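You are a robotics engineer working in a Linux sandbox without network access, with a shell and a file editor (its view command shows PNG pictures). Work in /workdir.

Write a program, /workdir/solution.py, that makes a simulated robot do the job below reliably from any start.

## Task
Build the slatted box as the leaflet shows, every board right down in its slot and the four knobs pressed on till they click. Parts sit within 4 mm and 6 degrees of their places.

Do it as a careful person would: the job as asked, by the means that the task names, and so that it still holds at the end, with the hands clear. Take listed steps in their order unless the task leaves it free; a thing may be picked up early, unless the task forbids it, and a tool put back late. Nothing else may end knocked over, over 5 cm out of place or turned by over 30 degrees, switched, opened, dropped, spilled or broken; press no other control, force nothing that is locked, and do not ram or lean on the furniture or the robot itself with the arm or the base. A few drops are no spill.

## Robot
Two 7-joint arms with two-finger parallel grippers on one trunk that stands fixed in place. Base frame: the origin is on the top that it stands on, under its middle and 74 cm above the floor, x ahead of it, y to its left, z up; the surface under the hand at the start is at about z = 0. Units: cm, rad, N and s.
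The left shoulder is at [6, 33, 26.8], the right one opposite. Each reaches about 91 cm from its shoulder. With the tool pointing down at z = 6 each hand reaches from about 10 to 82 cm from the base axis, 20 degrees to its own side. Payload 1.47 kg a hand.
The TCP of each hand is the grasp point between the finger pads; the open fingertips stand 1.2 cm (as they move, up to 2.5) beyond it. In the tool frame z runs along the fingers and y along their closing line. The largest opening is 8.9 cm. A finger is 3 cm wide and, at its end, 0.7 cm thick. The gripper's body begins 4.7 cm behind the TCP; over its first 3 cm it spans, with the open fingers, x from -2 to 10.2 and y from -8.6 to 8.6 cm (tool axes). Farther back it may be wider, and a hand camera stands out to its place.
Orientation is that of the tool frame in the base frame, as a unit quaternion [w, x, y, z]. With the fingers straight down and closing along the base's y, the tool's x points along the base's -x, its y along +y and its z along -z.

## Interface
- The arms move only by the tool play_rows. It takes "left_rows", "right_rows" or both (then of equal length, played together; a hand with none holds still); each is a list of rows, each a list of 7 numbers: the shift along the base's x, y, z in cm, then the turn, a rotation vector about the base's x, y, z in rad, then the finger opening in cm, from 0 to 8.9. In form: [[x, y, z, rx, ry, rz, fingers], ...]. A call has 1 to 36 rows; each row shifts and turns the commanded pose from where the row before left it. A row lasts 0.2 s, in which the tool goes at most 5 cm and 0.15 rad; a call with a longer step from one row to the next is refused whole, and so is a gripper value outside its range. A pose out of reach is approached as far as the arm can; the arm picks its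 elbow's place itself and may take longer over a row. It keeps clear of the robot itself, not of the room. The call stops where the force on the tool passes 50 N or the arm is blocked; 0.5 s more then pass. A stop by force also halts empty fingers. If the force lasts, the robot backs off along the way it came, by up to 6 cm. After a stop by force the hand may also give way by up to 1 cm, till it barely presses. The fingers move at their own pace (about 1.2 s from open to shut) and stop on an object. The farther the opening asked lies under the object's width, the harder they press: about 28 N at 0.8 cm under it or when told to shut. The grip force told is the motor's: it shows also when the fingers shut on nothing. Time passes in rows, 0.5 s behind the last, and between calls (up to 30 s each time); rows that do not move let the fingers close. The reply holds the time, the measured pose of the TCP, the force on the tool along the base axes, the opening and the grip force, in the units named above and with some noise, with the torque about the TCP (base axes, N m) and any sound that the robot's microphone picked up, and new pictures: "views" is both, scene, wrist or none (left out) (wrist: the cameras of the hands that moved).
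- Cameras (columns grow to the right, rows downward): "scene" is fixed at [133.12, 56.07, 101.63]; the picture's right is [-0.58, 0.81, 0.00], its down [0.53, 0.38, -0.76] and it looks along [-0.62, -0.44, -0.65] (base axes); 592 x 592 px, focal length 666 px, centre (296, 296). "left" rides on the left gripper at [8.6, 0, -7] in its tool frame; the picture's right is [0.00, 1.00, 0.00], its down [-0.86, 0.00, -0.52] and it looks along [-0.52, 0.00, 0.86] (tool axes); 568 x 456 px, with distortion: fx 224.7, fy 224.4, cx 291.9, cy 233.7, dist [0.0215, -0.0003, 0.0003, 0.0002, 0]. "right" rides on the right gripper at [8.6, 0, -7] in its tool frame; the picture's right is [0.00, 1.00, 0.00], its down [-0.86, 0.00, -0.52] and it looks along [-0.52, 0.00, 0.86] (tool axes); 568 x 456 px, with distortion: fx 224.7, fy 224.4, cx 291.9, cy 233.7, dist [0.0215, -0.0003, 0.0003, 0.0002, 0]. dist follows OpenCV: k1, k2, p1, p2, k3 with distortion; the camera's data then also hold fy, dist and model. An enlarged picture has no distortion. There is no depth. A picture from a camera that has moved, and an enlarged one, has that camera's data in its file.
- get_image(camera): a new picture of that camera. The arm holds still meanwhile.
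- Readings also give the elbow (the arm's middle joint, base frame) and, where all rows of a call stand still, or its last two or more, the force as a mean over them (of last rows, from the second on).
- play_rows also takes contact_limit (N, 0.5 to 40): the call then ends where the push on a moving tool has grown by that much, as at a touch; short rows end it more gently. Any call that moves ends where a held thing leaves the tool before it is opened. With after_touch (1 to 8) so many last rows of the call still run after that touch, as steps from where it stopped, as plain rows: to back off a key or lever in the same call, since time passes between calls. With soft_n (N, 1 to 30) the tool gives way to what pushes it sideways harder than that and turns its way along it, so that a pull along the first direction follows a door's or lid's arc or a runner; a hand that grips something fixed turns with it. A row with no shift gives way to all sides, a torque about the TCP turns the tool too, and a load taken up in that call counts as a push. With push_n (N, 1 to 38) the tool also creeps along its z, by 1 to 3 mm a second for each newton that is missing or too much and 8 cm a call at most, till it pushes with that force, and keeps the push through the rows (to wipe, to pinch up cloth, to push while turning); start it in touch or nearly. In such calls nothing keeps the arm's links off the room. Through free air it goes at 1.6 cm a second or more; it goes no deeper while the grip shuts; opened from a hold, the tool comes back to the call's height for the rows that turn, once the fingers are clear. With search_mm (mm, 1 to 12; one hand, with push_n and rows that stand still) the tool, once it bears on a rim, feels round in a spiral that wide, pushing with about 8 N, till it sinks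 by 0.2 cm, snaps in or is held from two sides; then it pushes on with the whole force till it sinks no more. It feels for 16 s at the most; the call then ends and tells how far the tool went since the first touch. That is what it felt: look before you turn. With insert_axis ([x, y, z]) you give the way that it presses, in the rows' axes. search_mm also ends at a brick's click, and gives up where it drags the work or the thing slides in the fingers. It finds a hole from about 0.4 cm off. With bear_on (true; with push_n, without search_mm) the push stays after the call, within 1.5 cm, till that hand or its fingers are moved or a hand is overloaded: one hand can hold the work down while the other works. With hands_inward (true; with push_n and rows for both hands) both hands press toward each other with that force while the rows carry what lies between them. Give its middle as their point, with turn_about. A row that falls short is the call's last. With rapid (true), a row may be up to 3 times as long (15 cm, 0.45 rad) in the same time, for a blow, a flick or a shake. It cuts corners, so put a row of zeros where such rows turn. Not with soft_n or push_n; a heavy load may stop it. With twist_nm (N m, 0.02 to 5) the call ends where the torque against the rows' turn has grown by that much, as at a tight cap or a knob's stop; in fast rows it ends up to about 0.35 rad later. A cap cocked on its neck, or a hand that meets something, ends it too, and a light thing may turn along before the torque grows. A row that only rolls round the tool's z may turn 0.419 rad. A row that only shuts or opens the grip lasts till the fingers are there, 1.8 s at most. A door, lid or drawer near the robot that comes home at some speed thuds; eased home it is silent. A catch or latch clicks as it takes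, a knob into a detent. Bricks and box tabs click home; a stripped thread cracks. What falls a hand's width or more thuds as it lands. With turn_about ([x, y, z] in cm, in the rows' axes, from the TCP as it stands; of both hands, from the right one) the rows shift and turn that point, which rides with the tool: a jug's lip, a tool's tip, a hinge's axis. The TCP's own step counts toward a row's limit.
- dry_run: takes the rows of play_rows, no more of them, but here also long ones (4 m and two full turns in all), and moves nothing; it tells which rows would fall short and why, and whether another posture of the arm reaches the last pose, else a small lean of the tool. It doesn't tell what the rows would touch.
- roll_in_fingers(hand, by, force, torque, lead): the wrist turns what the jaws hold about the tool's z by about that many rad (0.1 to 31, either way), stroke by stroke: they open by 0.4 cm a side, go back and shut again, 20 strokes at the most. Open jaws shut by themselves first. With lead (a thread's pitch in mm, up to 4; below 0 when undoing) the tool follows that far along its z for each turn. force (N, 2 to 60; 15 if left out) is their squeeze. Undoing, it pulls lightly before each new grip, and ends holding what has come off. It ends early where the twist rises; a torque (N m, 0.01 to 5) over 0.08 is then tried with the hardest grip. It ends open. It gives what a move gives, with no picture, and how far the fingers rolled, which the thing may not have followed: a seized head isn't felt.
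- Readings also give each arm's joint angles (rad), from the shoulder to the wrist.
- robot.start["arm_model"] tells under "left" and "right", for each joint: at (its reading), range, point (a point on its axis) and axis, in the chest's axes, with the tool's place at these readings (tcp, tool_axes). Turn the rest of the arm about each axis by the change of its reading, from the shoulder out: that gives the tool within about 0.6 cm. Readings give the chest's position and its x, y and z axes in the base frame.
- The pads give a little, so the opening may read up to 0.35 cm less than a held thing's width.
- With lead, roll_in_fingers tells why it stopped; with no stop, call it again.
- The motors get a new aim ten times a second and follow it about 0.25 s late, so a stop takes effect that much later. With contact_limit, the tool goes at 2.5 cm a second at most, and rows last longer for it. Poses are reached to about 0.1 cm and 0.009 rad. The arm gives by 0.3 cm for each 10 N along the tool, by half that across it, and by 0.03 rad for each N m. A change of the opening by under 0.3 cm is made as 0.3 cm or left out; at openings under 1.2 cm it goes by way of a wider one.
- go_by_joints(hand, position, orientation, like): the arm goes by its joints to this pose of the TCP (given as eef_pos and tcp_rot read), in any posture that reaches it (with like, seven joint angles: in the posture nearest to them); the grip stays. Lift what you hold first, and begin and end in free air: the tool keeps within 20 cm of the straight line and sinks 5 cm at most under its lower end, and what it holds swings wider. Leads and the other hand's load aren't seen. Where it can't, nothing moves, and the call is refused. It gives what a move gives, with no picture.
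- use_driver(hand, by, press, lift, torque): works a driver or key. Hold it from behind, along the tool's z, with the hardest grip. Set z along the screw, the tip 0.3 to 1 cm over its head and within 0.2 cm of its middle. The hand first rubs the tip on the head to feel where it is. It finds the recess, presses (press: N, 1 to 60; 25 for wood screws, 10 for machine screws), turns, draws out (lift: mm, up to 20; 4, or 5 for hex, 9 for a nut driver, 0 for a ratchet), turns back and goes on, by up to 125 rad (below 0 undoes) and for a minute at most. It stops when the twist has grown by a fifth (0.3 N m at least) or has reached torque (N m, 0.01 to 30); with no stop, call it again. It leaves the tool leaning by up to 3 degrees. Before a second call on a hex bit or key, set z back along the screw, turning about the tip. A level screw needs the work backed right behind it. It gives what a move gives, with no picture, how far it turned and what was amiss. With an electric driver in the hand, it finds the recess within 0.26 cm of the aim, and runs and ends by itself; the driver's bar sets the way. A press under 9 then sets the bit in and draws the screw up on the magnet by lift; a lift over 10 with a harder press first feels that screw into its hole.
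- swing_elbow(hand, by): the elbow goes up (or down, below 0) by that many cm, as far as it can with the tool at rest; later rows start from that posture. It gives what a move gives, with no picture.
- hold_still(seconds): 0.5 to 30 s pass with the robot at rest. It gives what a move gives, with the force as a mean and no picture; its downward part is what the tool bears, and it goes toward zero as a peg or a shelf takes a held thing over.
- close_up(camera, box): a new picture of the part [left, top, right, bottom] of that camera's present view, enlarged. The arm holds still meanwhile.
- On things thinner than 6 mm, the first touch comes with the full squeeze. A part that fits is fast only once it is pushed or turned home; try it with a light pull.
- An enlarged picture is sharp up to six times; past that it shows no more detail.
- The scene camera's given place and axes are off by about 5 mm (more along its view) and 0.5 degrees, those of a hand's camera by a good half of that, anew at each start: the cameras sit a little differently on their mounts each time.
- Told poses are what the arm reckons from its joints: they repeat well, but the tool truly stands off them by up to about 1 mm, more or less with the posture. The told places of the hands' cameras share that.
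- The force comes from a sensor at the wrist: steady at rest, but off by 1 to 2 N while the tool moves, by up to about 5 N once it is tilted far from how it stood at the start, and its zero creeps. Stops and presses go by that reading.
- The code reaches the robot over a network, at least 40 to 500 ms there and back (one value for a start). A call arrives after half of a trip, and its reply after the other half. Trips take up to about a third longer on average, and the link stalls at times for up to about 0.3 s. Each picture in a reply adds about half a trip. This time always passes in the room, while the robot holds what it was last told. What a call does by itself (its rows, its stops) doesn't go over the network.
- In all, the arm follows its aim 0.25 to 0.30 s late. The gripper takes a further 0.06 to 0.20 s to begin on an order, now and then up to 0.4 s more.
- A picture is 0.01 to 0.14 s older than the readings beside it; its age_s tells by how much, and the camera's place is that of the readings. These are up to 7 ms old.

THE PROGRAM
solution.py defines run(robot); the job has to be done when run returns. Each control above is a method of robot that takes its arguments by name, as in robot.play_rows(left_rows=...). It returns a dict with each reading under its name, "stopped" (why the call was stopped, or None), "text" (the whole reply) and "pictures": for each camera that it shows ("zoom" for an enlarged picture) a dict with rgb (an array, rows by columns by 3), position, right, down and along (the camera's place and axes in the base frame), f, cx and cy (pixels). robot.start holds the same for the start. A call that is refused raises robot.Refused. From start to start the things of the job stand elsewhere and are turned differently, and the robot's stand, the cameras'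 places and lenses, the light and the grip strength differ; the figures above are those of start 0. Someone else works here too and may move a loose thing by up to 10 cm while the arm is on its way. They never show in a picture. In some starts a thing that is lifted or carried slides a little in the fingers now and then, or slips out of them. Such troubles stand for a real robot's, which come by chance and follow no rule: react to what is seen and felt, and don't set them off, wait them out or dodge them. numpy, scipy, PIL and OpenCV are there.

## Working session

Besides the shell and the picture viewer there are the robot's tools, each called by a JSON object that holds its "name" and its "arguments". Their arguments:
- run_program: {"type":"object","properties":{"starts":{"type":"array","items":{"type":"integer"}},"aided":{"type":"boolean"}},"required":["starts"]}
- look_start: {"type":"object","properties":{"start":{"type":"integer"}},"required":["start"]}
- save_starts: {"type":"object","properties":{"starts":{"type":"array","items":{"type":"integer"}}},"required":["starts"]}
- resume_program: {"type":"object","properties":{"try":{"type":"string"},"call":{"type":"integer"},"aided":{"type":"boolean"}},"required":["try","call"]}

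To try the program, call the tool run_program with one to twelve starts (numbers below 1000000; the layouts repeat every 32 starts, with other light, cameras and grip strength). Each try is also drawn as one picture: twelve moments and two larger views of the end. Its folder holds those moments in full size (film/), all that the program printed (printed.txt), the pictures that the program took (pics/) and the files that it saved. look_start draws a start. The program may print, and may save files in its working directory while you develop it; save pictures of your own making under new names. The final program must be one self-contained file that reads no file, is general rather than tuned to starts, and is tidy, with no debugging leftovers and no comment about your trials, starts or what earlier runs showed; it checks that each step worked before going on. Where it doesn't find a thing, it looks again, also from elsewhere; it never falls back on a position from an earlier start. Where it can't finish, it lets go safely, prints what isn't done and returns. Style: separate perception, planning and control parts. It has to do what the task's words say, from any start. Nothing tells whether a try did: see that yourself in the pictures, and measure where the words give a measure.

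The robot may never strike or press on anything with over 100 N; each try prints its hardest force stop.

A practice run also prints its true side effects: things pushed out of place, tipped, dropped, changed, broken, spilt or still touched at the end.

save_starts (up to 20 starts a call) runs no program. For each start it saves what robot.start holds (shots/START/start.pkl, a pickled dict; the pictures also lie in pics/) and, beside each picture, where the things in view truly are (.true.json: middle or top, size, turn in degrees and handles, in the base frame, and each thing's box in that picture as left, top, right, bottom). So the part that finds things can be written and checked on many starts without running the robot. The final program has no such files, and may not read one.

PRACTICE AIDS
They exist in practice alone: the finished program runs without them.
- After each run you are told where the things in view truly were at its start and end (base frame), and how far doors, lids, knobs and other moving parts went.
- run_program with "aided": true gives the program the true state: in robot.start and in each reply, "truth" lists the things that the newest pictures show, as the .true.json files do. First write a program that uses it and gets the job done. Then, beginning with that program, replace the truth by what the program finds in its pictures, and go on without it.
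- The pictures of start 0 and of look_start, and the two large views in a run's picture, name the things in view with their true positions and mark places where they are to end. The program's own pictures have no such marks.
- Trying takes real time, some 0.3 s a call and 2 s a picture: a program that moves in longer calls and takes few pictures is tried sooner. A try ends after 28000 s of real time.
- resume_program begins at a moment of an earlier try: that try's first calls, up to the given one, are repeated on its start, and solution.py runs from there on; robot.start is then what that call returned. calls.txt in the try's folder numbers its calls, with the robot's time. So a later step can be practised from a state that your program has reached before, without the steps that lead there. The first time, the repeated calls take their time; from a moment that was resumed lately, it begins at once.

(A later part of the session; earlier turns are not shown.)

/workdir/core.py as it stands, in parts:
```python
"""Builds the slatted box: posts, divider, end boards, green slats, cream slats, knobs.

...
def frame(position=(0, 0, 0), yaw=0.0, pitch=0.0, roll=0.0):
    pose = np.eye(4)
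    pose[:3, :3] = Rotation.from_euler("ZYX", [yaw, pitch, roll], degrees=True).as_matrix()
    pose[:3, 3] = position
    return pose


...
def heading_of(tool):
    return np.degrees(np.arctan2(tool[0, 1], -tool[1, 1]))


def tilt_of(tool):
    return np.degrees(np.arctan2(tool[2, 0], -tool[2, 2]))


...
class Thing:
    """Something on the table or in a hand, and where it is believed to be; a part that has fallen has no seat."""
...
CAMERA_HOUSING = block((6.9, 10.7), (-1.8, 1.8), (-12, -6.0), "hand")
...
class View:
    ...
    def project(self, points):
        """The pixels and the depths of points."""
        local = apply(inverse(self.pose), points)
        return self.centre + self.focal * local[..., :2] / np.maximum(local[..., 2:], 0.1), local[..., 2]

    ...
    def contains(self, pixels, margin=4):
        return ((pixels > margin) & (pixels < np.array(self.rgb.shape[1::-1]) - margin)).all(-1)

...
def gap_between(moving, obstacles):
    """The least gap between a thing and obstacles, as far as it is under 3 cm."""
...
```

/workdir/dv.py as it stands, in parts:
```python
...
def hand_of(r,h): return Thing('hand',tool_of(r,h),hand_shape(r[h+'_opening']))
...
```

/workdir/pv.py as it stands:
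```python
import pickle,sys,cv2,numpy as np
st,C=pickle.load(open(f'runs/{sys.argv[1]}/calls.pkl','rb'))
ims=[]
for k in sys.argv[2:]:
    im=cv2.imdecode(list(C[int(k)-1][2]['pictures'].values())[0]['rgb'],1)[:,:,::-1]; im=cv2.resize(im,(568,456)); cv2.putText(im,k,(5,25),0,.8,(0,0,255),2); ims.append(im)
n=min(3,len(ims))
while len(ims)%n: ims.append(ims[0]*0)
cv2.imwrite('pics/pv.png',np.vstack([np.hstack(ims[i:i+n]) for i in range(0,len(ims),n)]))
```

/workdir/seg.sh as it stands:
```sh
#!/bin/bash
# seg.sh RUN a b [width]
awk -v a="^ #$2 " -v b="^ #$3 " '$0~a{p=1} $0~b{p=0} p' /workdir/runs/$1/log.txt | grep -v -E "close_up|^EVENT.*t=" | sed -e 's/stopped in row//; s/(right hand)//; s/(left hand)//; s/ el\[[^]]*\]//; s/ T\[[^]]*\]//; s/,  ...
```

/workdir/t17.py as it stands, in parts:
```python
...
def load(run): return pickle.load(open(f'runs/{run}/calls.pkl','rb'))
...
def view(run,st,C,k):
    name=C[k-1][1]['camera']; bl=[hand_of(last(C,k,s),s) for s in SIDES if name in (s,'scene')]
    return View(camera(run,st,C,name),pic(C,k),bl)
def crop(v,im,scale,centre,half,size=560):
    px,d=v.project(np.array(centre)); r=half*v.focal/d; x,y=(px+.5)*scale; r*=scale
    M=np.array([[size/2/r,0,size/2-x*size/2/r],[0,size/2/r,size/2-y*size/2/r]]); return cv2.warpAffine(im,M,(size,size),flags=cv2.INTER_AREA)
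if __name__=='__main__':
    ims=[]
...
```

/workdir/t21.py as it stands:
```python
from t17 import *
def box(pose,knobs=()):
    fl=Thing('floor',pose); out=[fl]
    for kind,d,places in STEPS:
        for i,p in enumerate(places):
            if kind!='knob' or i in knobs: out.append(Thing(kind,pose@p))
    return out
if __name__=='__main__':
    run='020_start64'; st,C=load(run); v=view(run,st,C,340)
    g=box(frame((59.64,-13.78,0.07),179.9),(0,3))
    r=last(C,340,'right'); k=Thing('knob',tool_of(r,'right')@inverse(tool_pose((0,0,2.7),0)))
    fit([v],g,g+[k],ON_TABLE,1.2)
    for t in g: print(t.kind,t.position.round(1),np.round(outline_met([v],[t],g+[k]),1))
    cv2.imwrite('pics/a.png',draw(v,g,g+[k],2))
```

View /workdir/pics/a.png

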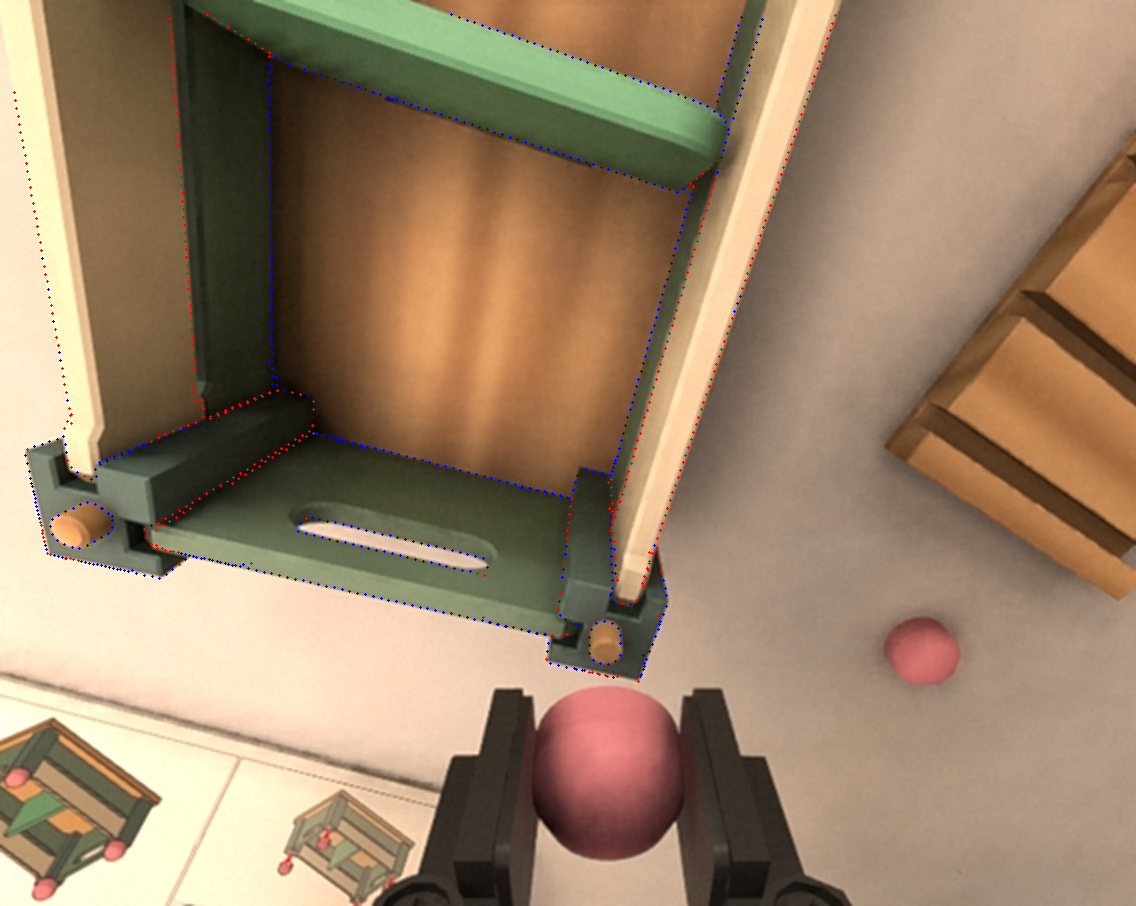

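```bash
cd /workdir; grep -E "^PLAN|^NOTE.*knob" runs/020_start68/log.txt | tail -14 | cut -c1-130;  ./seg.sh 020_start68 604 612 230; ./seg.sh 020_start68 631 643 230
```

```text
PLAN left knob [37.4, -13.0, 0.1] -> [62.5, 7.5, 11.2] tilt 0 grasp [0.0, 0.0, 2.7] cost 0.1
NOTE #351 press_down ['', 'knob', '', ''] -> 0.06
PLAN right knob [38.7, -31.7, 0.1] -> [61.5, -13.8, 11.3] tilt 0 grasp [0.0, 0.0, 2.7] cost 0.0
NOTE #373 press_down ['', 'knob', '', ''] -> -0.05
PLAN right knob [33.5, -44.5, -0.0] -> [50.1, 8.3, 11.3] tilt 0 grasp [0.0, 0.0, 2.7] cost 0.0
PLAN right knob [34.0, -24.5, 0.0] -> [50.1, 8.3, 11.3] tilt 0 grasp [0.0, 0.0, 2.7] cost 0.1
NOTE #421 press_down ['', 'knob', '', ''] -> -0.02
PLAN right knob [32.1, -37.0, 0.0] -> [48.9, -13.2, 11.2] tilt 0 grasp [0.0, 0.0, 2.7] cost 0.0
PLAN right knob [32.9, -36.6, 0.0] -> [49.0, -13.1, 11.3] tilt 0 grasp [0.0, 0.0, 2.7] cost 0.0
PLAN right knob [32.9, -36.3, 0.0] -> [49.0, -13.1, 11.3] tilt 0 grasp [0.0, 0.0, 2.7] cost 0.0
PLAN right knob [33.1, -36.4, 0.0] -> [49.0, -13.1, 11.3] tilt 0 grasp [0.0, 0.0, 2.7] cost 0.0
PLAN right knob [33.1, -36.4, 0.0] -> [48.9, -13.1, 11.3] tilt 0 grasp [0.0, 0.0, 2.7] cost 0.0
PLAN right knob [33.0, -36.6, 0.0] -> [48.9, -13.1, 11.2] tilt 0 grasp [0.0, 0.0, 2.7] cost 0.0
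PLAN right knob [32.8, -36.7, 0.0] -> [49.0, -13.1, 11.3] tilt 0 grasp [0.0, 0.0, 2.7] cost 0.0
 #604 r 11x[0.0,0.0,-5.5] g4.5 {'cl': 6} -> [32.66,-36.67,2.79] F[-0.6,-0.3,0.8] op 4.52/0 
 #605 r 1x[0.0,0.0,0.0] g0.0  -> [32.64,-36.67,2.78] F[-0.6,-0.3,0.9] op 2.84/28 
 #606 r 13x[0.0,0.0,15.3] g0.0  -> [32.58,-36.69,18.1] F[-0.4,-0.2,0.2] op 2.84/28 
 #607 r 11x[16.36,23.54,-0.08] g0.0  -> [49.01,-13.07,18.0] F[-0.6,-0.5,0.1] op 2.84/28 
TILTED #608 post knob [49.0,-13.2,16.6] -158.0 112
   fit floor(15) mv [0.03,0.0,0.06] rot [-0.04,0.06,-0.01] met 166/196=0.85 at [55.75,-2.81,0.06] -93.2 ERR [0.01,-0.05,0.06] yaw -0.2 tilt 0/0.1
TILTED #609 post knob [49.0,-13.2,16.6] -158.0 112
   align [-0.11,-0.14,-0.84] [-0.02,0.21,-0.27] 0.9
   fit knob(1) in hand mv [-0.02,0.03,-0.36] rot [-0.03,0.63,-0.0] met 7/8=0.94 at [49.04,-13.1,15.66] 27.1 ERR [0.07,0.07,0.21] yaw 0.0 tilt 112/0.7 [[6.0,6.0],[2.0,1.0]]
 #610 r 4x[-0.02,-0.01,-2.81] g0.0  -> [48.98,-13.18,15.16] F[-0.5,-0.2,0.6] op 2.84/27 
 #611 r 15x[0.0,0.0,-3.0] g0.0 {'cl': 7} -> [49.03,-13.17,14.84] F[-0.4,-0.4,0.3] op 2.84/27  6 : TOUCH
EVENT #611 lower knob short 1.25
 #631 r 16x[0.0,0.0,-3.2] g0.0 {'cl': 7} -> [48.72,-13.1,14.84] F[-0.3,-0.3,0.7] op 2.84/28  5 : TOUCH
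EVENT #631 lower knob short 1.25
 #632 r 14x[0.0,0.0,-2.8] g0.0 {'cl': 11} -> [48.86,-13.09,14.83] F[-0.4,0.0,0.5] op 2.84/28  5 : TOUCH
EVENT #632 lower knob short 1.24
EVENT #632 insert ['','knob',''] -> False
 #633 r 4x[0.0,0.0,3.17] g0.0  -> [48.68,-13.11,18.07] F[-0.5,-0.3,0.2] op 2.84/28 
EVENT #633 put ['','knob',''] -> False
 #634 r 11x[-16.2,-23.56,-0.03] g0.0  -> [32.49,-36.68,17.99] F[-0.6,-0.3,0.3] op 2.81/28 
TILTED #635 post knob [32.4,-36.7,16.9] 177.0 110
TILTED #636 post knob [32.4,-36.7,16.9] 177.0 110
   fit knob(1) in hand mv [-0.03,0.01,-0.36] rot [-0.01,-0.62,-0.0] met 6/6=1.00 at [32.44,-36.74,16.01] -1.1 ERR [0.04,-0.03,0.26] yaw 0.0 tilt 110/0.3 [[6.0,6.0],[0.0,0.0]]
 #637 r 3x[0.04,0.01,0.0] g0.0  -> [32.58,-36.71,18.01] F[-0.8,-0.2,0.1] op 2.81/28 
 #638 r 12x[0.0,0.02,-14.6] g0.0  -> [32.58,-36.73,3.37] F[-0.7,-0.2,-0.2] op 1.84/23 
 #639 r 13x[0.0,0.0,21.13] g0.0  -> [32.54,-36.72,24.56] F[-0.7,-0.2,0.3] op 1.84/24 
 #640 r 12x[0.86,-2.27,0.48] g0.0  -> [33.44,-39.07,25.0] F[-0.6,-0.2,0.0] op 1.84/23 
 #641 r 1x[0.0,0.0,0.0] g0.0 {'hand': 'right','by': 30} -> [33.42,-39.06,24.98] F[-0.7,-0.7,0.3] op 1.84/24 right hand out of reach,approached as far as the arm can: row 1
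TILTED #642 post knob [33.2,-38.6,27.8] 150.0 139
```

```bash
cd /workdir; ./seg.sh 020_start68 376 402 200 | grep -v align; python pv.py 020_start68 375 382 383 603 608 609
```

```text
 #376 r 10x[0.1,0.07,-9.82] g4.5  -> [33.63,-44.41,8.22] F[-0.4,0.0,0.1] op 4.52/0 
 #377 r 11x[0.0,0.0,-5.5] g4.5 {'cl': 6} -> [33.61,-44.44,2.75] F[-0.4,0.0,0.9] op 4.52/0 
 #378 r 1x[0.0,0.0,0.0] g0.0  -> [33.57,-44.43,2.71] F[-0.6,0.0,1.1] op 2.84/28 
 #379 r 13x[0.0,0.0,15.3] g0.0  -> [33.61,-44.43,18.14] F[-0.4,-0.2,0.6] op 2.84/28 
 #380 r 10x[8.28,26.34,-0.03] g0.0  -> [38.91,-27.56,18.06] F[-0.6,0.1,0.5] op 0.00/17 heard: thud |  7 : the held thing left the tool; the commanded pose is now the measured one
 #381 r 6x[0.0,0.0,6.44] g0.0  -> [38.88,-27.58,24.49] F[-0.3,-0.1,0.1] op 0.00/18 
 #382 r 10x[1.52,-1.85,0.5] g0.0  -> [40.41,-29.45,25.08] F[-0.6,-0.3,0.6] op 0.00/18 
 #383 r 1x[0.0,0.0,0.0] g0.0 {'hand': 'right','by': 30} -> [40.39,-29.44,25.03] F[-0.6,-0.3,0.8] op 0.00/18 right hand out of reach,approached as far as the arm can: row 1
TILTED #384 post knob [33.1,-37.0,1.3] 152.0 151
 #385 r 10x[-0.32,2.05,-0.02] g0.0  -> [40.04,-27.41,25.05] F[-0.7,0.0,0.6] op 0.00/19 
 #386 r 11x[-0.31,2.06,-0.03] g0.0  -> [39.77,-25.37,24.99] F[-0.4,0.0,0.6] op 0.00/18 
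 #387 r 1x[0.0,0.0,0.0] g0.0 {'hand': 'right','by': 30} -> [39.74,-25.33,25.0] F[-0.4,0.1,0.7] op 0.00/18 right hand out of reach,approached as far as the arm can: row 1
TILTED #388 post knob [33.1,-37.0,1.3] 152.0 151
TILTED #389 post knob [33.1,-37.0,1.3] 152.0 151
   ranked [(1.0,[33.7,-24.5,0.6],[-0.8,0.1,-0.6]),(1.0,[33.9,-24.5,1.1],[-0.0,-0.1,1.0]),(1.0,[34.0,-24.5,1.1],[0.0,-0.0,1.0]),(1.0,[33.9,-24.7,0.9],[-0.3,-0.8,0.5])]
EVENT #389 find_fallen knob -> True [33.7,-24.5,1.4] lean 126  ERR [-0.27,0.15,0.13] yaw 0.0 tilt 0/125.6 3s
 #390 r 10x[-2.27,-0.44,0.0] g0.0  -> [37.46,-25.77,25.05] F[-0.6,-0.2,0.5] op 0.00/18 
 #391 r 10x[-2.0,-0.39,-0.02] g0.0  -> [35.5,-26.08,25.06] F[-0.7,-0.2,0.4] op 0.00/18 
 #392 r 1x[0.0,0.0,0.0] g0.0 {'hand': 'right','by': 30} -> [35.52,-26.09,25.06] F[-0.8,-0.2,0.6] op 0.00/18 right hand out of reach,approached as far as the arm can: row 1
TILTED #393 post knob [33.1,-37.0,1.3] 152.0 151
 #394 r 10x[-0.64,1.94,-0.03] g0.0  -> [34.87,-24.09,25.03] F[-0.5,-0.3,0.2] op 0.00/18 
 #395 r 10x[-0.63,1.92,-0.03] g0.0  -> [34.24,-22.23,25.09] F[-0.5,0.3,0.4] op 0.00/18 
 #396 r 1x[0.0,0.0,0.0] g0.0 {'hand': 'right','by': 30} -> [34.24,-22.22,25.08] F[-0.3,-0.1,0.3] op 0.00/18 right hand out of reach,approached as far as the arm can: row 1
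TILTED #397 post knob [33.1,-37.0,1.3] 152.0 151
TILTED #398 post knob [33.1,-37.0,1.3] 152.0 151
   ranked [(1.0,[34.0,-24.5,1.1],[-0.0,-0.0,1.0]),(1.0,[34.0,-24.5,1.1],[-0.0,0.0,1.0]),(0.87,[34.0,-24.5,0.3],[-0.0,-0.0,-1.0]),(0.86,[33.8,-24.4,0.7],[-0.9,0.1,-0.4])]
EVENT #398 find_fallen knob -> True [34.0,-24.5,1.2] lean 0  ERR [-0.0,-0.02,-0.05] yaw 0.0 tilt 0/0.0 2s
PLAN right knob [34.0,-24.5,0.0] -> [50.1,8.3,11.3] tilt 0 grasp [0.0,0.0,2.7] cost 0.1
 #399 r 9x[-0.13,-1.14,-3.54] g4.5  -> [34.09,-23.28,21.55] F[-0.5,-0.2,0.6] op 4.49/0 
 #400 r 9x[-0.12,-1.18,-3.54] g4.5  -> [33.97,-24.52,18.0] F[-0.4,-0.1,0.7] op 4.49/0 
 #401 r 1x[0.0,0.0,0.0] g0.0 {'hand': 'right','by': 30} -> [33.97,-24.52,18.0] F[-0.4,-0.2,0.7] op 4.49/0 right hand out of reach,approached as far as the arm can: row 1
TILTED #402 post knob [33.1,-37.0,1.3] 152.0 151Traceback (most recent call last):
  File "/workdir/pv.py", line 5, in <module>
    im=cv2.imdecode(list(C[int(k)-1][2]['pictures'].values())[0]['rgb'],1)[:,:,::-1]; im=cv2.resize(im,(568,456)); cv2.putText(im,k,(5,25),0,.8,(0,0,255),2); ims.append(im)
                    ~~~~~~~~~~~~~~~~~~~~~~~~~~~~~~~~~~~~~~~~~^^^
IndexError: list index out of range
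```

View /workdir/pics/pv.png

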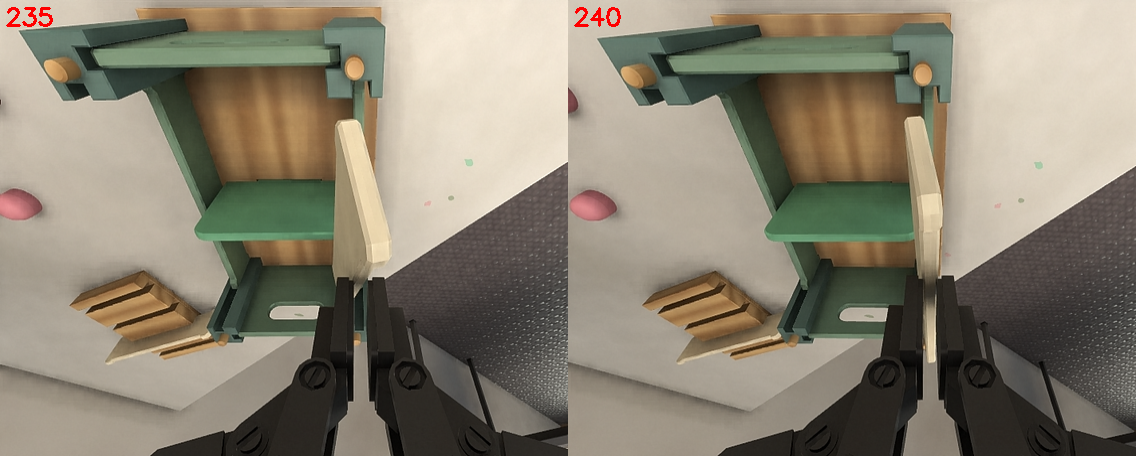

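```bash
cd /workdir; cat > t22.py <<'E'
from t17 import *
def knobcrops(run,ks,half=2.6,size=280):
    st,C=load(run); ims=[]
    for k in ks:
        r=C[k-1][2]
        if not r.get('pictures'): continue
        for q in r['truth']:
            if q['name']=='post knob' and q['tilt']>12:
                v=view(run,st,C,k)
                if not v.contains(v.project(np.array(q['centre']))[0]): continue
                im=crop(v,np.ascontiguousarray(v.rgb[:,:,::-1].astype(np.uint8)),1,q['centre'],half,size); cv2.putText(im,'%d t%d y%d z%.1f'%(k,q['tilt'],q['yaw'],q['centre'][2]),(3,18),0,.55,(255,0,0),2); ims.append(im)
    return ims
if __name__=='__main__':
    ims=knobcrops('020_start68',range(384,610))
    print(len(ims)); ims=ims[:12]+ims[12::max(1,(len(ims)-12)//8)][:8]
    while len(ims)%5: ims.append(ims[0]*0)
    cv2.imwrite('pics/a.png',np.vstack([np.hstack(ims[i:i+5]) for i in range(0,len(ims),5)]))
E
python t22.py; python - <<'E'
import pickle
st,C=pickle.load(open('/workdir/runs/020_start68/calls.pkl','rb'))
print([q for q in C[383][2]['truth'] if q['name']=='post knob'])
E
```

```text
38
[{'name': 'post knob', 'centre': [33.1, -37.0, 1.3], 'size': [2.9, 2.9, 2.3], 'yaw': 152.0, 'tilt': 151, 'foot_top_z': [-0.5, 3.0]}, {'name': 'post knob', 'centre': [34.0, -24.5, 1.2], 'size': [2.9, 2.9, 2.3], 'yaw': 126.0, 'tilt': 0, 'foot_top_z': [0.0, 2.3]}, {'name': 'post knob', 'centre': [61.4, -13.8, 12.4], 'size': [2.9, 2.9, 2.3], 'yaw': -7.0, 'tilt': 0, 'foot_top_z': [11.2, 13.5]}, {'name': 'post knob', 'centre': [62.6, 7.5, 12.4], 'size': [2.9, 2.9, 2.3], 'yaw': -114.0, 'tilt': 0, 'foot_top_z': [11.2, 13.5]}]
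```

View /workdir/pics/a.png

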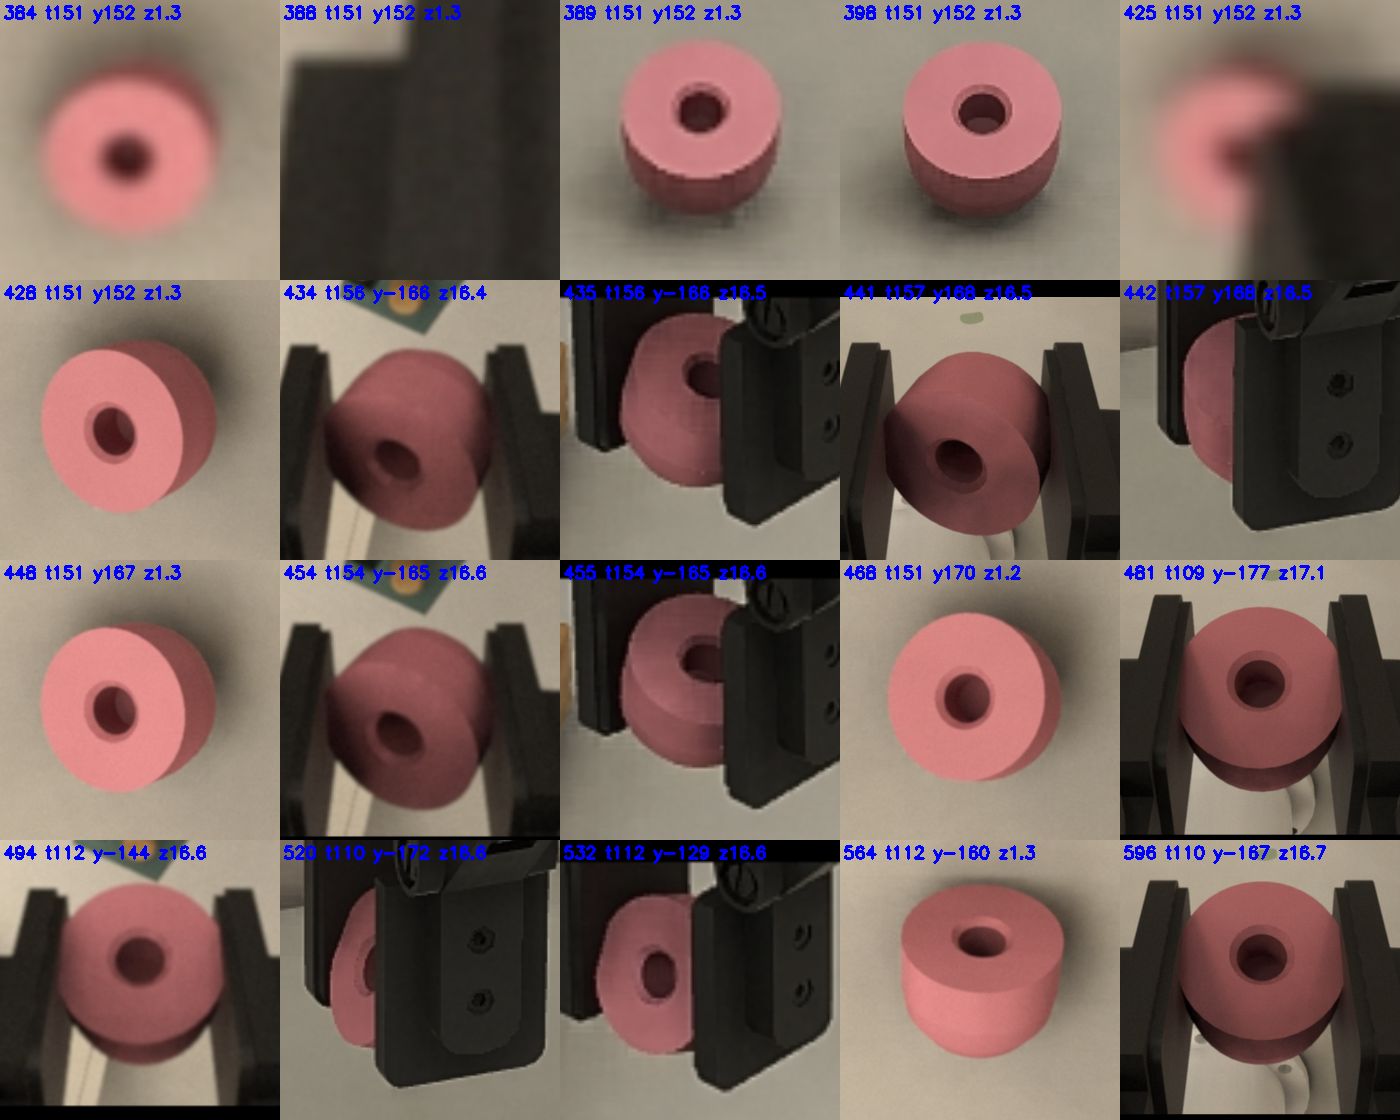

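```bash
cd /workdir; ./seg.sh 020_start69 30 47 220 | grep -v align; echo ....; ./seg.sh 020_start68 88 100 220 | grep -v align
```

```text
   fit post holder(5) mv [-0.02,-0.06,0.03] rot [-0.08,0.02,-0.01] met 102/104=0.98 at [52.04,28.97,0.03] -9.6
   fit post(1) mv [0.0,-0.01,0.0] rot [-0.02,-0.0,0.13] met 25/25=1.00 at [55.62,31.51,1.03] 80.5 ERR [0.12,-0.01,-0.02] yaw 0.5 tilt 0/0.1
   grooves None yaw None truth [-100.0]
   grooves 180 yaw 170 truth [170.0]
 #31 l 10x[-0.05,-0.01,-8.6] g4.2  -> [55.62,31.57,15.96] F[0.2,-0.6,0.1] op 4.20/0 
 #32 l 12x[-0.0,-0.01,-5.5] g4.2 {'cl': 6} -> [55.61,31.58,10.47] F[0.1,-0.4,0.5] op 4.20/0 
 #33 l 1x[0.0,0.0,0.0] g0.0  -> [55.59,31.58,10.46] F[0.0,-0.4,0.5] op 2.60/27 
 #34 l 12x[0.0,0.02,14.07] g0.0  -> [55.64,31.63,24.52] F[0.4,0.0,-0.1] op 2.60/27 
 #35 l 10x[0.34,-26.43,-0.01] g0.0  -> [55.95,5.09,24.5] F[0.1,-0.1,0.0] op 2.60/27 
 #36 l 9x[0.3,-23.28,-0.01] g0.0  -> [56.25,-18.23,24.51] F[0.3,-0.5,-0.2] op 2.60/28 
   fit floor(1) mv [0.0,-0.01,0.01] rot [-0.02,0.02,-0.02] met 86/86=1.00 at [50.2,-7.38,0.01] 89.3 ERR [0.12,-0.1,0.01] yaw 0.3 tilt 0/0.0
   fit post(1) in hand mv [-0.1,-0.06,0.09] rot [-0.05,0.13,-0.02] met 35/35=1.00 at [56.2,-18.18,14.99] 89.4 ERR [0.03,0.0,-0.06] yaw 0.4 tilt 0/0.1 [[18.0,18.0],[17.0,17.0]]
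 #39 l 8x[0.06,-0.05,-10.67] g0.0  -> [56.36,-18.22,13.86] F[0.0,-0.1,0.0] op 2.60/27 
   fit floor(1) mv [0.06,0.02,0.0] rot [-0.09,-0.08,-0.06] met 82/82=1.00 at [50.18,-7.33,0.0] 89.2 ERR [0.17,-0.08,0.0] yaw 0.2 tilt 0/0.1
   fit post(1) in hand mv [-0.01,-0.01,-0.01] rot [-0.21,0.1,-0.05] met 34/34=0.99 at [56.32,-18.19,4.35] 89.4 ERR [0.14,-0.0,-0.1] yaw 0.4 tilt 0/0.3 [[17.0,17.0],[17.0,17.0]]
 #42 l 4x[-0.05,0.02,-1.84] g0.0  -> [56.33,-18.22,12.02] F[0.3,-0.1,-0.3] op 2.60/5 
 #43 l 17x[0.0,0.0,-3.4] g0.0 {'cl': 7} -> [56.36,-18.26,11.99] F[0.3,0.3,0.4] op 2.60/26  5 : TOUCH
EVENT #43 lower post short 1.88
 #44 l 17x[0.0,0.0,-3.4] g0.0 {'cl': 11} -> [56.41,-18.28,11.98] F[0.7,0.2,0.6] op 2.60/27  6 : TOUCH
EVENT #44 lower post short 1.87
EVENT #44 insert ['','post',''] -> False
 #45 l 9x[0.0,0.0,12.52] g0.0  -> [56.31,-18.24,19.01] F[0.0,0.4,0.1] op 0.00/17  6 : the held thing left the tool; the commanded pose is now the measured one
 #46 l 5x[0.0,0.0,5.49] g0.0  -> [56.3,-18.21,24.5] F[0.0,-0.4,0.1] op 0.00/19 
....
   fit floor(4) mv [-0.02,-0.0,0.02] rot [0.07,-0.13,-0.03] met 153/154=0.99 at [55.8,-2.8,0.02] -93.0 ERR [-0.0,-0.0,0.02] yaw -0.0 tilt 0/0.1
   fit post(1) mv [-0.02,-0.01,0.07] rot [-0.08,-0.05,-0.3] met 59/59=1.00 at [62.57,7.57,0.67] 176.7 ERR [-0.07,0.02,0.02] yaw -0.3 tilt 0/0.0 [[29.0,29.0],[30.0,30.0]]
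NOTE #89 misfit ['','post'] -> 0.08
PLAN left post [51.1,34.8,1.1] -> [50.2,8.2,0.6] tilt 0 grasp [0.0,0.0,9.4] cost 0.6
 #90 l 11x[-11.41,27.14,0.04] g4.2  -> [51.09,34.75,24.49] F[-0.4,0.0,0.4] op 4.20/0 
   fit post holder(2) mv [-0.02,-0.01,-0.06] rot [-0.02,-0.09,-0.03] met 68/68=1.00 at [47.1,36.59,-0.06] -69.3
   fit post(1) mv [-0.01,0.02,0.0] rot [0.07,0.05,-0.04] met 26/26=1.00 at [51.11,34.77,0.95] -159.3 ERR [0.0,0.02,-0.1] yaw -0.3 tilt 0/0.2
 #92 l 10x[-0.01,0.03,-8.65] g4.2  -> [51.14,34.75,15.83] F[0.4,-0.3,0.5] op 4.20/0 
 #93 l 12x[0.0,0.0,-5.5] g4.2 {'cl': 6} -> [51.09,34.74,10.32] F[0.1,-0.1,0.2] op 4.20/0 
 #94 l 1x[0.0,0.0,0.0] g0.0  -> [51.09,34.74,10.3] F[0.2,0.1,0.3] op 2.60/29 
 #95 l 12x[-0.01,-0.0,14.15] g0.0  -> [51.08,34.76,24.55] F[0.3,-0.3,-0.2] op 2.60/28 
 #96 l 11x[-0.92,-26.48,-0.0] g0.0  -> [50.22,8.23,24.49] F[0.6,-0.3,-0.3] op 2.60/28 
   fit floor(4) mv [-0.03,0.06,0.07] rot [-0.13,-0.1,-0.08] met 161/165=0.98 at [55.85,-2.77,0.07] -93.1 ERR [-0.04,0.05,0.07] yaw -0.1 tilt 0/0.2
   fit post(1) in hand mv [0.07,0.04,-0.18] rot [0.07,-0.28,0.02] met 41/41=0.99 at [50.26,8.18,15.27] -93.6 ERR [0.01,0.07,0.12] yaw -0.6 tilt 0/0.2 [[19.0,18.0],[23.0,23.0]]
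 #99 l 8x[0.02,0.06,-10.91] g0.0  -> [50.21,8.34,14.15] F[0.0,-0.2,0.2] op 0.00/17  8 : the held thing left the tool; the commanded pose is now the measured one
```

```bash
cd /workdir; ./seg.sh 020_start74 186 206 220 | grep -v align; grep -E "^EVENT|^PLAN" runs/020_start74/log.txt | cut -c1-100 | sed -n '8,200p' | sed 's/EVENT //; s/green slat/gs/; s/lower //' | tr '\n' ';' | cut -c1-3800
```

```text
   fit end board(1) mv [-0.04,0.0,-0.07] rot [0.19,-0.39,0.04] met 83/95=0.88 at [47.48,8.28,1.78] 44.9 ERR [-0.2,-0.03,-0.02] yaw -0.1 tilt 0/0.4 [[52.0,42.0],[42.0,41.0]]
NOTE #186 misfit ['','end board'] -> 0.1
PLAN right green slat [57.1,-31.9,0.5] -> [59.8,5.1,1.8] tilt -20 grasp [5.2,0.0,5.1] cost 7.4
 #187 l 15x[-11.54,41.68,7.48] g2.3  -> [36.01,50.13,31.91] F[0.4,-0.2,-0.1] op 2.27/0 
 #188 l 1x[0.0,0.0,0.0] g0.0 {'hand': 'left','by': 30} -> [36.01,50.09,31.87] F[0.4,-0.1,-0.1] op 2.27/0 left hand out of reach,approached as far as the arm can: row 1
 #189 r 10x[10.59,12.28,-3.98] g2.3  -> [46.7,-37.68,28.01] F[0.0,0.3,0.2] op 2.27/0 
 #190 r 9x[9.3,10.82,-3.51] g2.3  -> [55.89,-26.88,24.46] F[-0.5,-0.3,0.3] op 2.27/0 
   fit slat holder(5) mv [0.02,0.08,-0.0] rot [0.1,-0.17,-0.06] met 197/209=0.94 at [59.06,-31.44,-0.0] 103.5
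   fit green slat(1) mv [-0.01,0.01,0.01] rot [0.09,0.03,-0.02] met 50/50=1.00 at [57.02,-31.94,0.51] 103.5 ERR [0.17,0.04,0.01] yaw -0.5 tilt 0/0.2
 #192 r 12x[-0.08,-0.02,-13.31] g2.3  -> [55.81,-26.87,11.05] F[-0.4,-0.1,0.1] op 2.27/0 
 #193 r 12x[-0.02,-0.0,-5.5] g2.3 {'cl': 6} -> [55.77,-26.92,5.63] F[-0.6,-0.1,0.5] op 2.27/0 
 #194 r 1x[0.0,0.0,0.0] g0.0  -> [55.76,-26.93,5.61] F[-0.4,0.1,0.4] op 0.67/28 
 #195 r 15x[0.06,0.01,18.83] g0.0  -> [55.81,-26.84,24.44] F[-0.9,-0.1,-0.3] op 0.67/28 
 #196 r 13x[0.37,35.66,0.06] g0.0  -> [56.23,8.77,24.35] F[-0.4,0.0,0.1] op 0.67/28 
   fit floor(8) mv [0.3,-0.14,0.02] rot [0.07,-0.04,0.31] met 255/268=0.95 at [55.14,0.83,0.02] 135.1 ERR [0.2,0.03,0.02] yaw 0.1 tilt 0/0.1
   fit green slat(1) in hand mv [-0.13,-0.02,-0.18] rot [-0.07,2.68,-0.09] met 46/49=0.93 at [59.75,5.19,19.18] 134.8 ERR [0.14,-0.03,0.17] yaw -0.2 tilt 3/2.7 [[14.0,13.0],[35.0,33.0]]
 #199 r 5x[-0.21,0.36,-5.8] g0.0  -> [55.96,9.11,18.57] F[-1.3,-0.1,0.0] op 0.67/28 
   fit floor(8) mv [-0.02,-0.03,0.04] rot [0.02,-0.08,-0.04] met 224/242=0.93 at [55.17,0.83,0.04] 135.1 ERR [0.19,-0.0,0.04] yaw 0.1 tilt 0/0.1
   fit green slat(1) in hand mv [-0.02,0.04,0.14] rot [0.02,0.08,0.15] met 48/50=0.97 at [59.73,5.38,13.49] 135.0 ERR [0.16,-0.08,-0.01] yaw -0.0 tilt 0/0.3 [[16.0,16.0],[33.0,32.0]]
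 #202 r 4x[-0.01,0.02,-1.62] g0.0  -> [55.95,9.15,17.02] F[-0.6,0.0,0.2] op 0.67/27 
 #203 r 34x[0.0,0.0,-11.6] g0.0 {'cl': 7} -> [56.01,9.14,7.92] F[-0.7,-0.1,1.4] op 0.67/28  26 : TOUCH
EVENT #203 lower green slat short 1.03
 #204 r 11x[0.0,0.0,-2.5] g0.0 {'cl': 11} -> [56.03,9.14,7.9] F[-0.6,-0.1,1.9] op 0.67/28  4 : TOUCH
EVENT #204 lower green slat short 1.01
EVENT #204 insert ['','green slat',''] -> False
 #205 r 11x[0.0,0.0,16.6] g0.0  -> [55.97,9.14,24.39] F[-0.5,-0.1,-0.3] op 0.67/28 
PLAN right end board [47.5, 8.3, 1.9] -> [63.0, -7.2, 1.9] tilt 10 grasp [0.0, 0.0, 8.2] cost 0.6;PLAN left end board [60.3, 22.5, 0.8] -> [47.5, 8.5, 1.9] tilt 0 grasp [0.0, 0.0, 8.2] cost 0.6;PLAN right gs [57.1, -31.9, 0.5] -> [59.8, 5.1, 1.8] tilt -20 grasp [5.2, 0.0, 5.1] cost 7.4;#203 gs short 1.03;#204 gs short 1.01;#204 insert ['', 'gs', ''] -> False;#212 gs short 1.03;#213 gs short 1.01;#213 insert ['', 'gs', ''] -> False;#214 put ['', 'gs', ''] -> False;PLAN right gs [57.1, -32.1, 0.5] -> [59.7, 5.4, 1.8] tilt -20 grasp [5.2, 0.0, 5.1] cost 7.4;#238 gs short 0.81;#239 gs short 0.82;#239 insert ['', 'gs', ''] -> False;#247 gs short 0.74;#248 gs short 0.73;#248 insert ['', 'gs', ''] -> False;#249 put ['', 'gs', ''] -> False;PLAN right gs [57.1, -32.1, 0.5] -> [59.7, 5.4, 1.8] tilt -20 grasp [5.2, 0.0, 5.1] cost 7.4;#274 gs short 0.70;#275 gs short 0.69;#275 insert ['', 'gs', ''] -> False;#283 gs short 0.79;#284 gs short 0.81;#284 insert ['', 'gs', ''] -> False;#285 put ['', 'gs', ''] -> False;PLAN right gs [57.1, -32.1, 0.6] -> [59.7, 5.4, 1.8] tilt -20 grasp [5.2, 0.0, 5.1] cost 7.4;#309 gs short 1.13;#310 gs short 1.11;#310 insert ['', 'gs', ''] -> False;#318 gs short 1.17;#319 gs short 1.16;#319 insert ['', 'gs', ''] -> False;#320 put ['', 'gs', ''] -> False;PLAN right gs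 [57.0, -32.1, 0.5] -> [59.8, 5.4, 1.8] tilt -20 grasp [5.2, 0.0, 5.1] cost 7.5;#339 put ['', 'gs', ''] -> False;PLAN right gs [57.1, -32.1, 0.5] -> [59.7, 5.4, 1.8] tilt -20 grasp [5.2, 0.0, 5.1] cost 7.5;#363 gs short 0.91;#364 gs short 0.90;#364 insert ['', 'gs', ''] -> False;#372 gs short 0.93;#373 gs short 0.91;#373 insert ['', 'gs', ''] -> False;#374 put ['', 'gs', ''] -> False;PLAN right gs [57.1, -32.2, 0.5] -> [59.7, 5.4, 1.8] tilt -20 grasp [5.2, 0.0, 5.1] cost 7.5;#399 gs short 0.79;#400 gs short 0.77;#400 insert ['', 'gs', ''] -> False;#408 gs short 0.78;#409 gs short 0.75;#409 insert ['', 'gs', ''] -> False;#410 put ['', 'gs', ''] -> False;PLAN right gs [57.1, -32.2, 0.5] -> [59.7, 5.4, 1.8] tilt -20 grasp [5.2, 0.0, 5.1] cost 7.5;#434 gs short 1.05;#435 gs short 1.04;#435 insert ['', 'gs', ''] -> False;#443 gs short 1.10;#444 gs short 1.12;#444 insert ['', 'gs', ''] -> False;#445 put ['', 'gs', ''] -> False;PLAN right gs [57.1, -32.1, 0.5] -> [59.7, 5.4, 1.8] tilt -20 grasp [5.2, 0.0, 5.1] cost 7.5;#469 gs short 0.88;#470 gs short 0.87;#470 insert ['', 'gs', ''] -> False;#478 gs short 0.87;#479 gs short 0.85;#479 insert ['', 'gs', ''] -> False;#480 put ['', 'gs', ''] -> False;PLAN right gs [57.1, -32.1, 0.5] -> [59.7, 5.4, 1.8] tilt -20 grasp [5.2, 0.0, 5.1] cost 7.5;#504 gs short 0.79;#505 gs short 0.78;#505 insert ['', 'gs', ''] -> False;#513 gs short 0.81;#514 gs short 0.81;#514 insert ['', 'gs', ''] -> False;#515 put ['', 'gs', ''] -> False;PLAN right gs [57.1, -32.1, 0.5] -> [59.8, 5.4, 1.8] tilt -20 grasp [5.2, 0.0, 5.1] cost 7.5;#539 gs short 0.75;#540 gs short 0.72;#540 insert ['', 'gs', ''] -> False;#549 gs short 0.74;#550 gs short 0.72;#550 insert ['', 'gs', ''] -> False;#551 put ['', 'gs', ''] -> False;PLAN right gs [57.1, -32.1, 0.5] -> [59.8, 5.4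, 1.9] tilt -20 grasp [5.2, 0.0, 5.1] cost 7.4;#575 gs short 0.81;#576 gs short 0.82;#576 insert ['', 'gs', ''] -> False;#584 gs short 0.83;#585 gs short 0.86;#585 insert ['', 'gs', ''] -> False;#586 put ['', 'gs', ''] -> False;PLAN right gs [57.1, -32.2, 0.5] -> [59.8, 5.4, 1.8] tilt -20 grasp [5.2, 0.0, 5.1] cost 7.5;#612 gs short 0.80;#613 gs short 0.78;#613 insert ['', 'gs', ''] -> False;#621 gs short 0.76;#622 gs short 0.76;#622 insert ['', 'gs', ''] -> False;#623 put ['', 'gs', ''] -> False;PLAN right gs [57.1, -32.1, 0.5] -> [59.7, 5.4, 1.8] tilt -20 grasp [5.2, 0.0, 5.1] cost 7.4;#647 gs short 0.80;#648 gs short 0.78;#648 insert ['', 'gs', ''] -> False;#656 gs short 0.92;#657 g
```

```bash
cd /workdir; grep -E "^EVENT|^PLAN" runs/020_start74/log.txt | cut -c1-100 | tail -14 | sed 's/EVENT //; s/green slat/gs/; s/lower //' ; cat > t23.py <<'E'
from t21 import *
run='020_start74'; st,C=load(run)
g=[t for t in box(frame((55.17,0.83,0.0),135.1)) if 'slat' not in t.kind]
for k in (203,238,274,309):
    r=C[k-1][2]; h=hand_of(r,'right'); print(k,r['right_wrist_force'],r['right_torque'],r['right_elbow'],r['right_joint angles'], round(tilt_of(h.pose),1),round(heading_of(h.pose),1))
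    for i,s in enumerate(h.solids+[CAMERA_HOUSING]):
        print('  ',i,[(t.kind,round(gap_between(Thing('hand',h.pose,[s]),[t]),2)) for t in g if gap_between(Thing('hand',h.pose,[s]),[t])<1.0],end='')
    print()
E
python t23.py; ls runs/020_start74/film
```

```text
#698 put ['', 'gs', ''] -> False
PLAN right gs [57.1, -32.1, 0.5] -> [59.7, 5.4, 1.8] tilt -20 grasp [5.2, 0.0, 5.1] cost 7.5
#713 t=1633 [55.84, -26.91, 12.65] stopped in row 6 (right hand): the held thing left the tool
#721 misfit ['', 'gs'] -> 0.6
#721 find_seated ['', 'gs', 'green slat'] -> True
PLAN right gs [57.0, -32.0, 0.5] -> [59.7, 5.4, 1.8] tilt -20 grasp [5.2, 0.0, 5.1] cost 7.5
PLAN right gs [65.2, -29.9, 0.4] -> [50.6, -3.7, 1.9] tilt 0 grasp [3.2, 0.0, 4.8] cost 16.1
PLAN right cream slat [53.1, -33.0, 0.5] -> [59.9, 5.4, 6.4] tilt 20 grasp [3.2, 0.0, 5.1] cost 4.8
PLAN right cream slat [61.2, -31.0, 0.6] -> [50.7, -3.8, 6.3] tilt 10 grasp [3.2, 0.0, 5.0] cost 12.
PLAN right knob [36.3, -21.8, 0.1] -> [67.3, -2.3, 11.2] tilt 10 grasp [0.0, 0.0, 2.9] cost 1.1
PLAN right knob [35.1, -39.6, -0.0] -> [52.1, 12.8, 11.2] tilt 10 grasp [0.0, 0.0, 2.9] cost 0.6
PLAN right knob [46.3, -31.0, 0.0] -> [58.5, -11.2, 11.2] tilt 0 grasp [0.0, 0.0, 2.7] cost 0.0
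PLAN right knob [43.0, -22.1, 0.1] -> [43.4, 4.0, 11.3] tilt 0 grasp [0.0, 0.0, 2.7] cost 0.0
#878 knob short 0.77
203 [-0.7, -0.1, 1.4] [0.06, -0.04, 0.05] [25.59, -17.19, 42.71] [0.614, 0.838, 0.312, 1.306, -0.691, 1.15, -1.192] -22.4 134.9
   0 [('post', np.float64(0.51))]   1 []   2 []   3 []   4 []   5 [('post', np.float64(0.83))]   6 []   7 []   8 [('post', np.float64(0.83))]   9 []
238 [-0.4, -0.2, 0.8] [0.05, 0.0, 0.07] [25.8, -17.58, 42.8] [0.595, 0.833, 0.312, 1.314, -0.646, 1.122, -1.227] -19.7 135.0
   0 [('post', np.float64(0.71))]   1 []   2 []   3 []   4 []   5 []   6 []   7 []   8 []   9 []
274 [-0.6, -0.8, 1.3] [0.12, 0.02, 0.03] [25.99, -17.88, 42.91] [0.583, 0.831, 0.321, 1.321, -0.639, 1.112, -1.236] -18.9 135.2
   0 [('post', np.float64(0.8))]   1 []   2 []   3 []   4 []   5 []   6 []   7 []   8 []   9 []
309 [-0.4, -0.4, 1.1] [0.04, 0.01, 0.05] [25.41, -16.91, 42.61] [0.634, 0.84, 0.298, 1.299, -0.702, 1.161, -1.183] -23.7 134.9
   0 [('post', np.float64(0.34))]   1 []   2 []   3 []   4 []   5 [('post', np.float64(0.65))]   6 []   7 []   8 [('post', np.float64(0.65))]   9 []
00_0s.png
01_66s.png
02_120s.png
03_192s.png
04_303s.png
05_484s.png
06_746s.png
07_923s.png
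08_1146s.png
09_1425s.png
10_1757s.png
11_2071s.png
```

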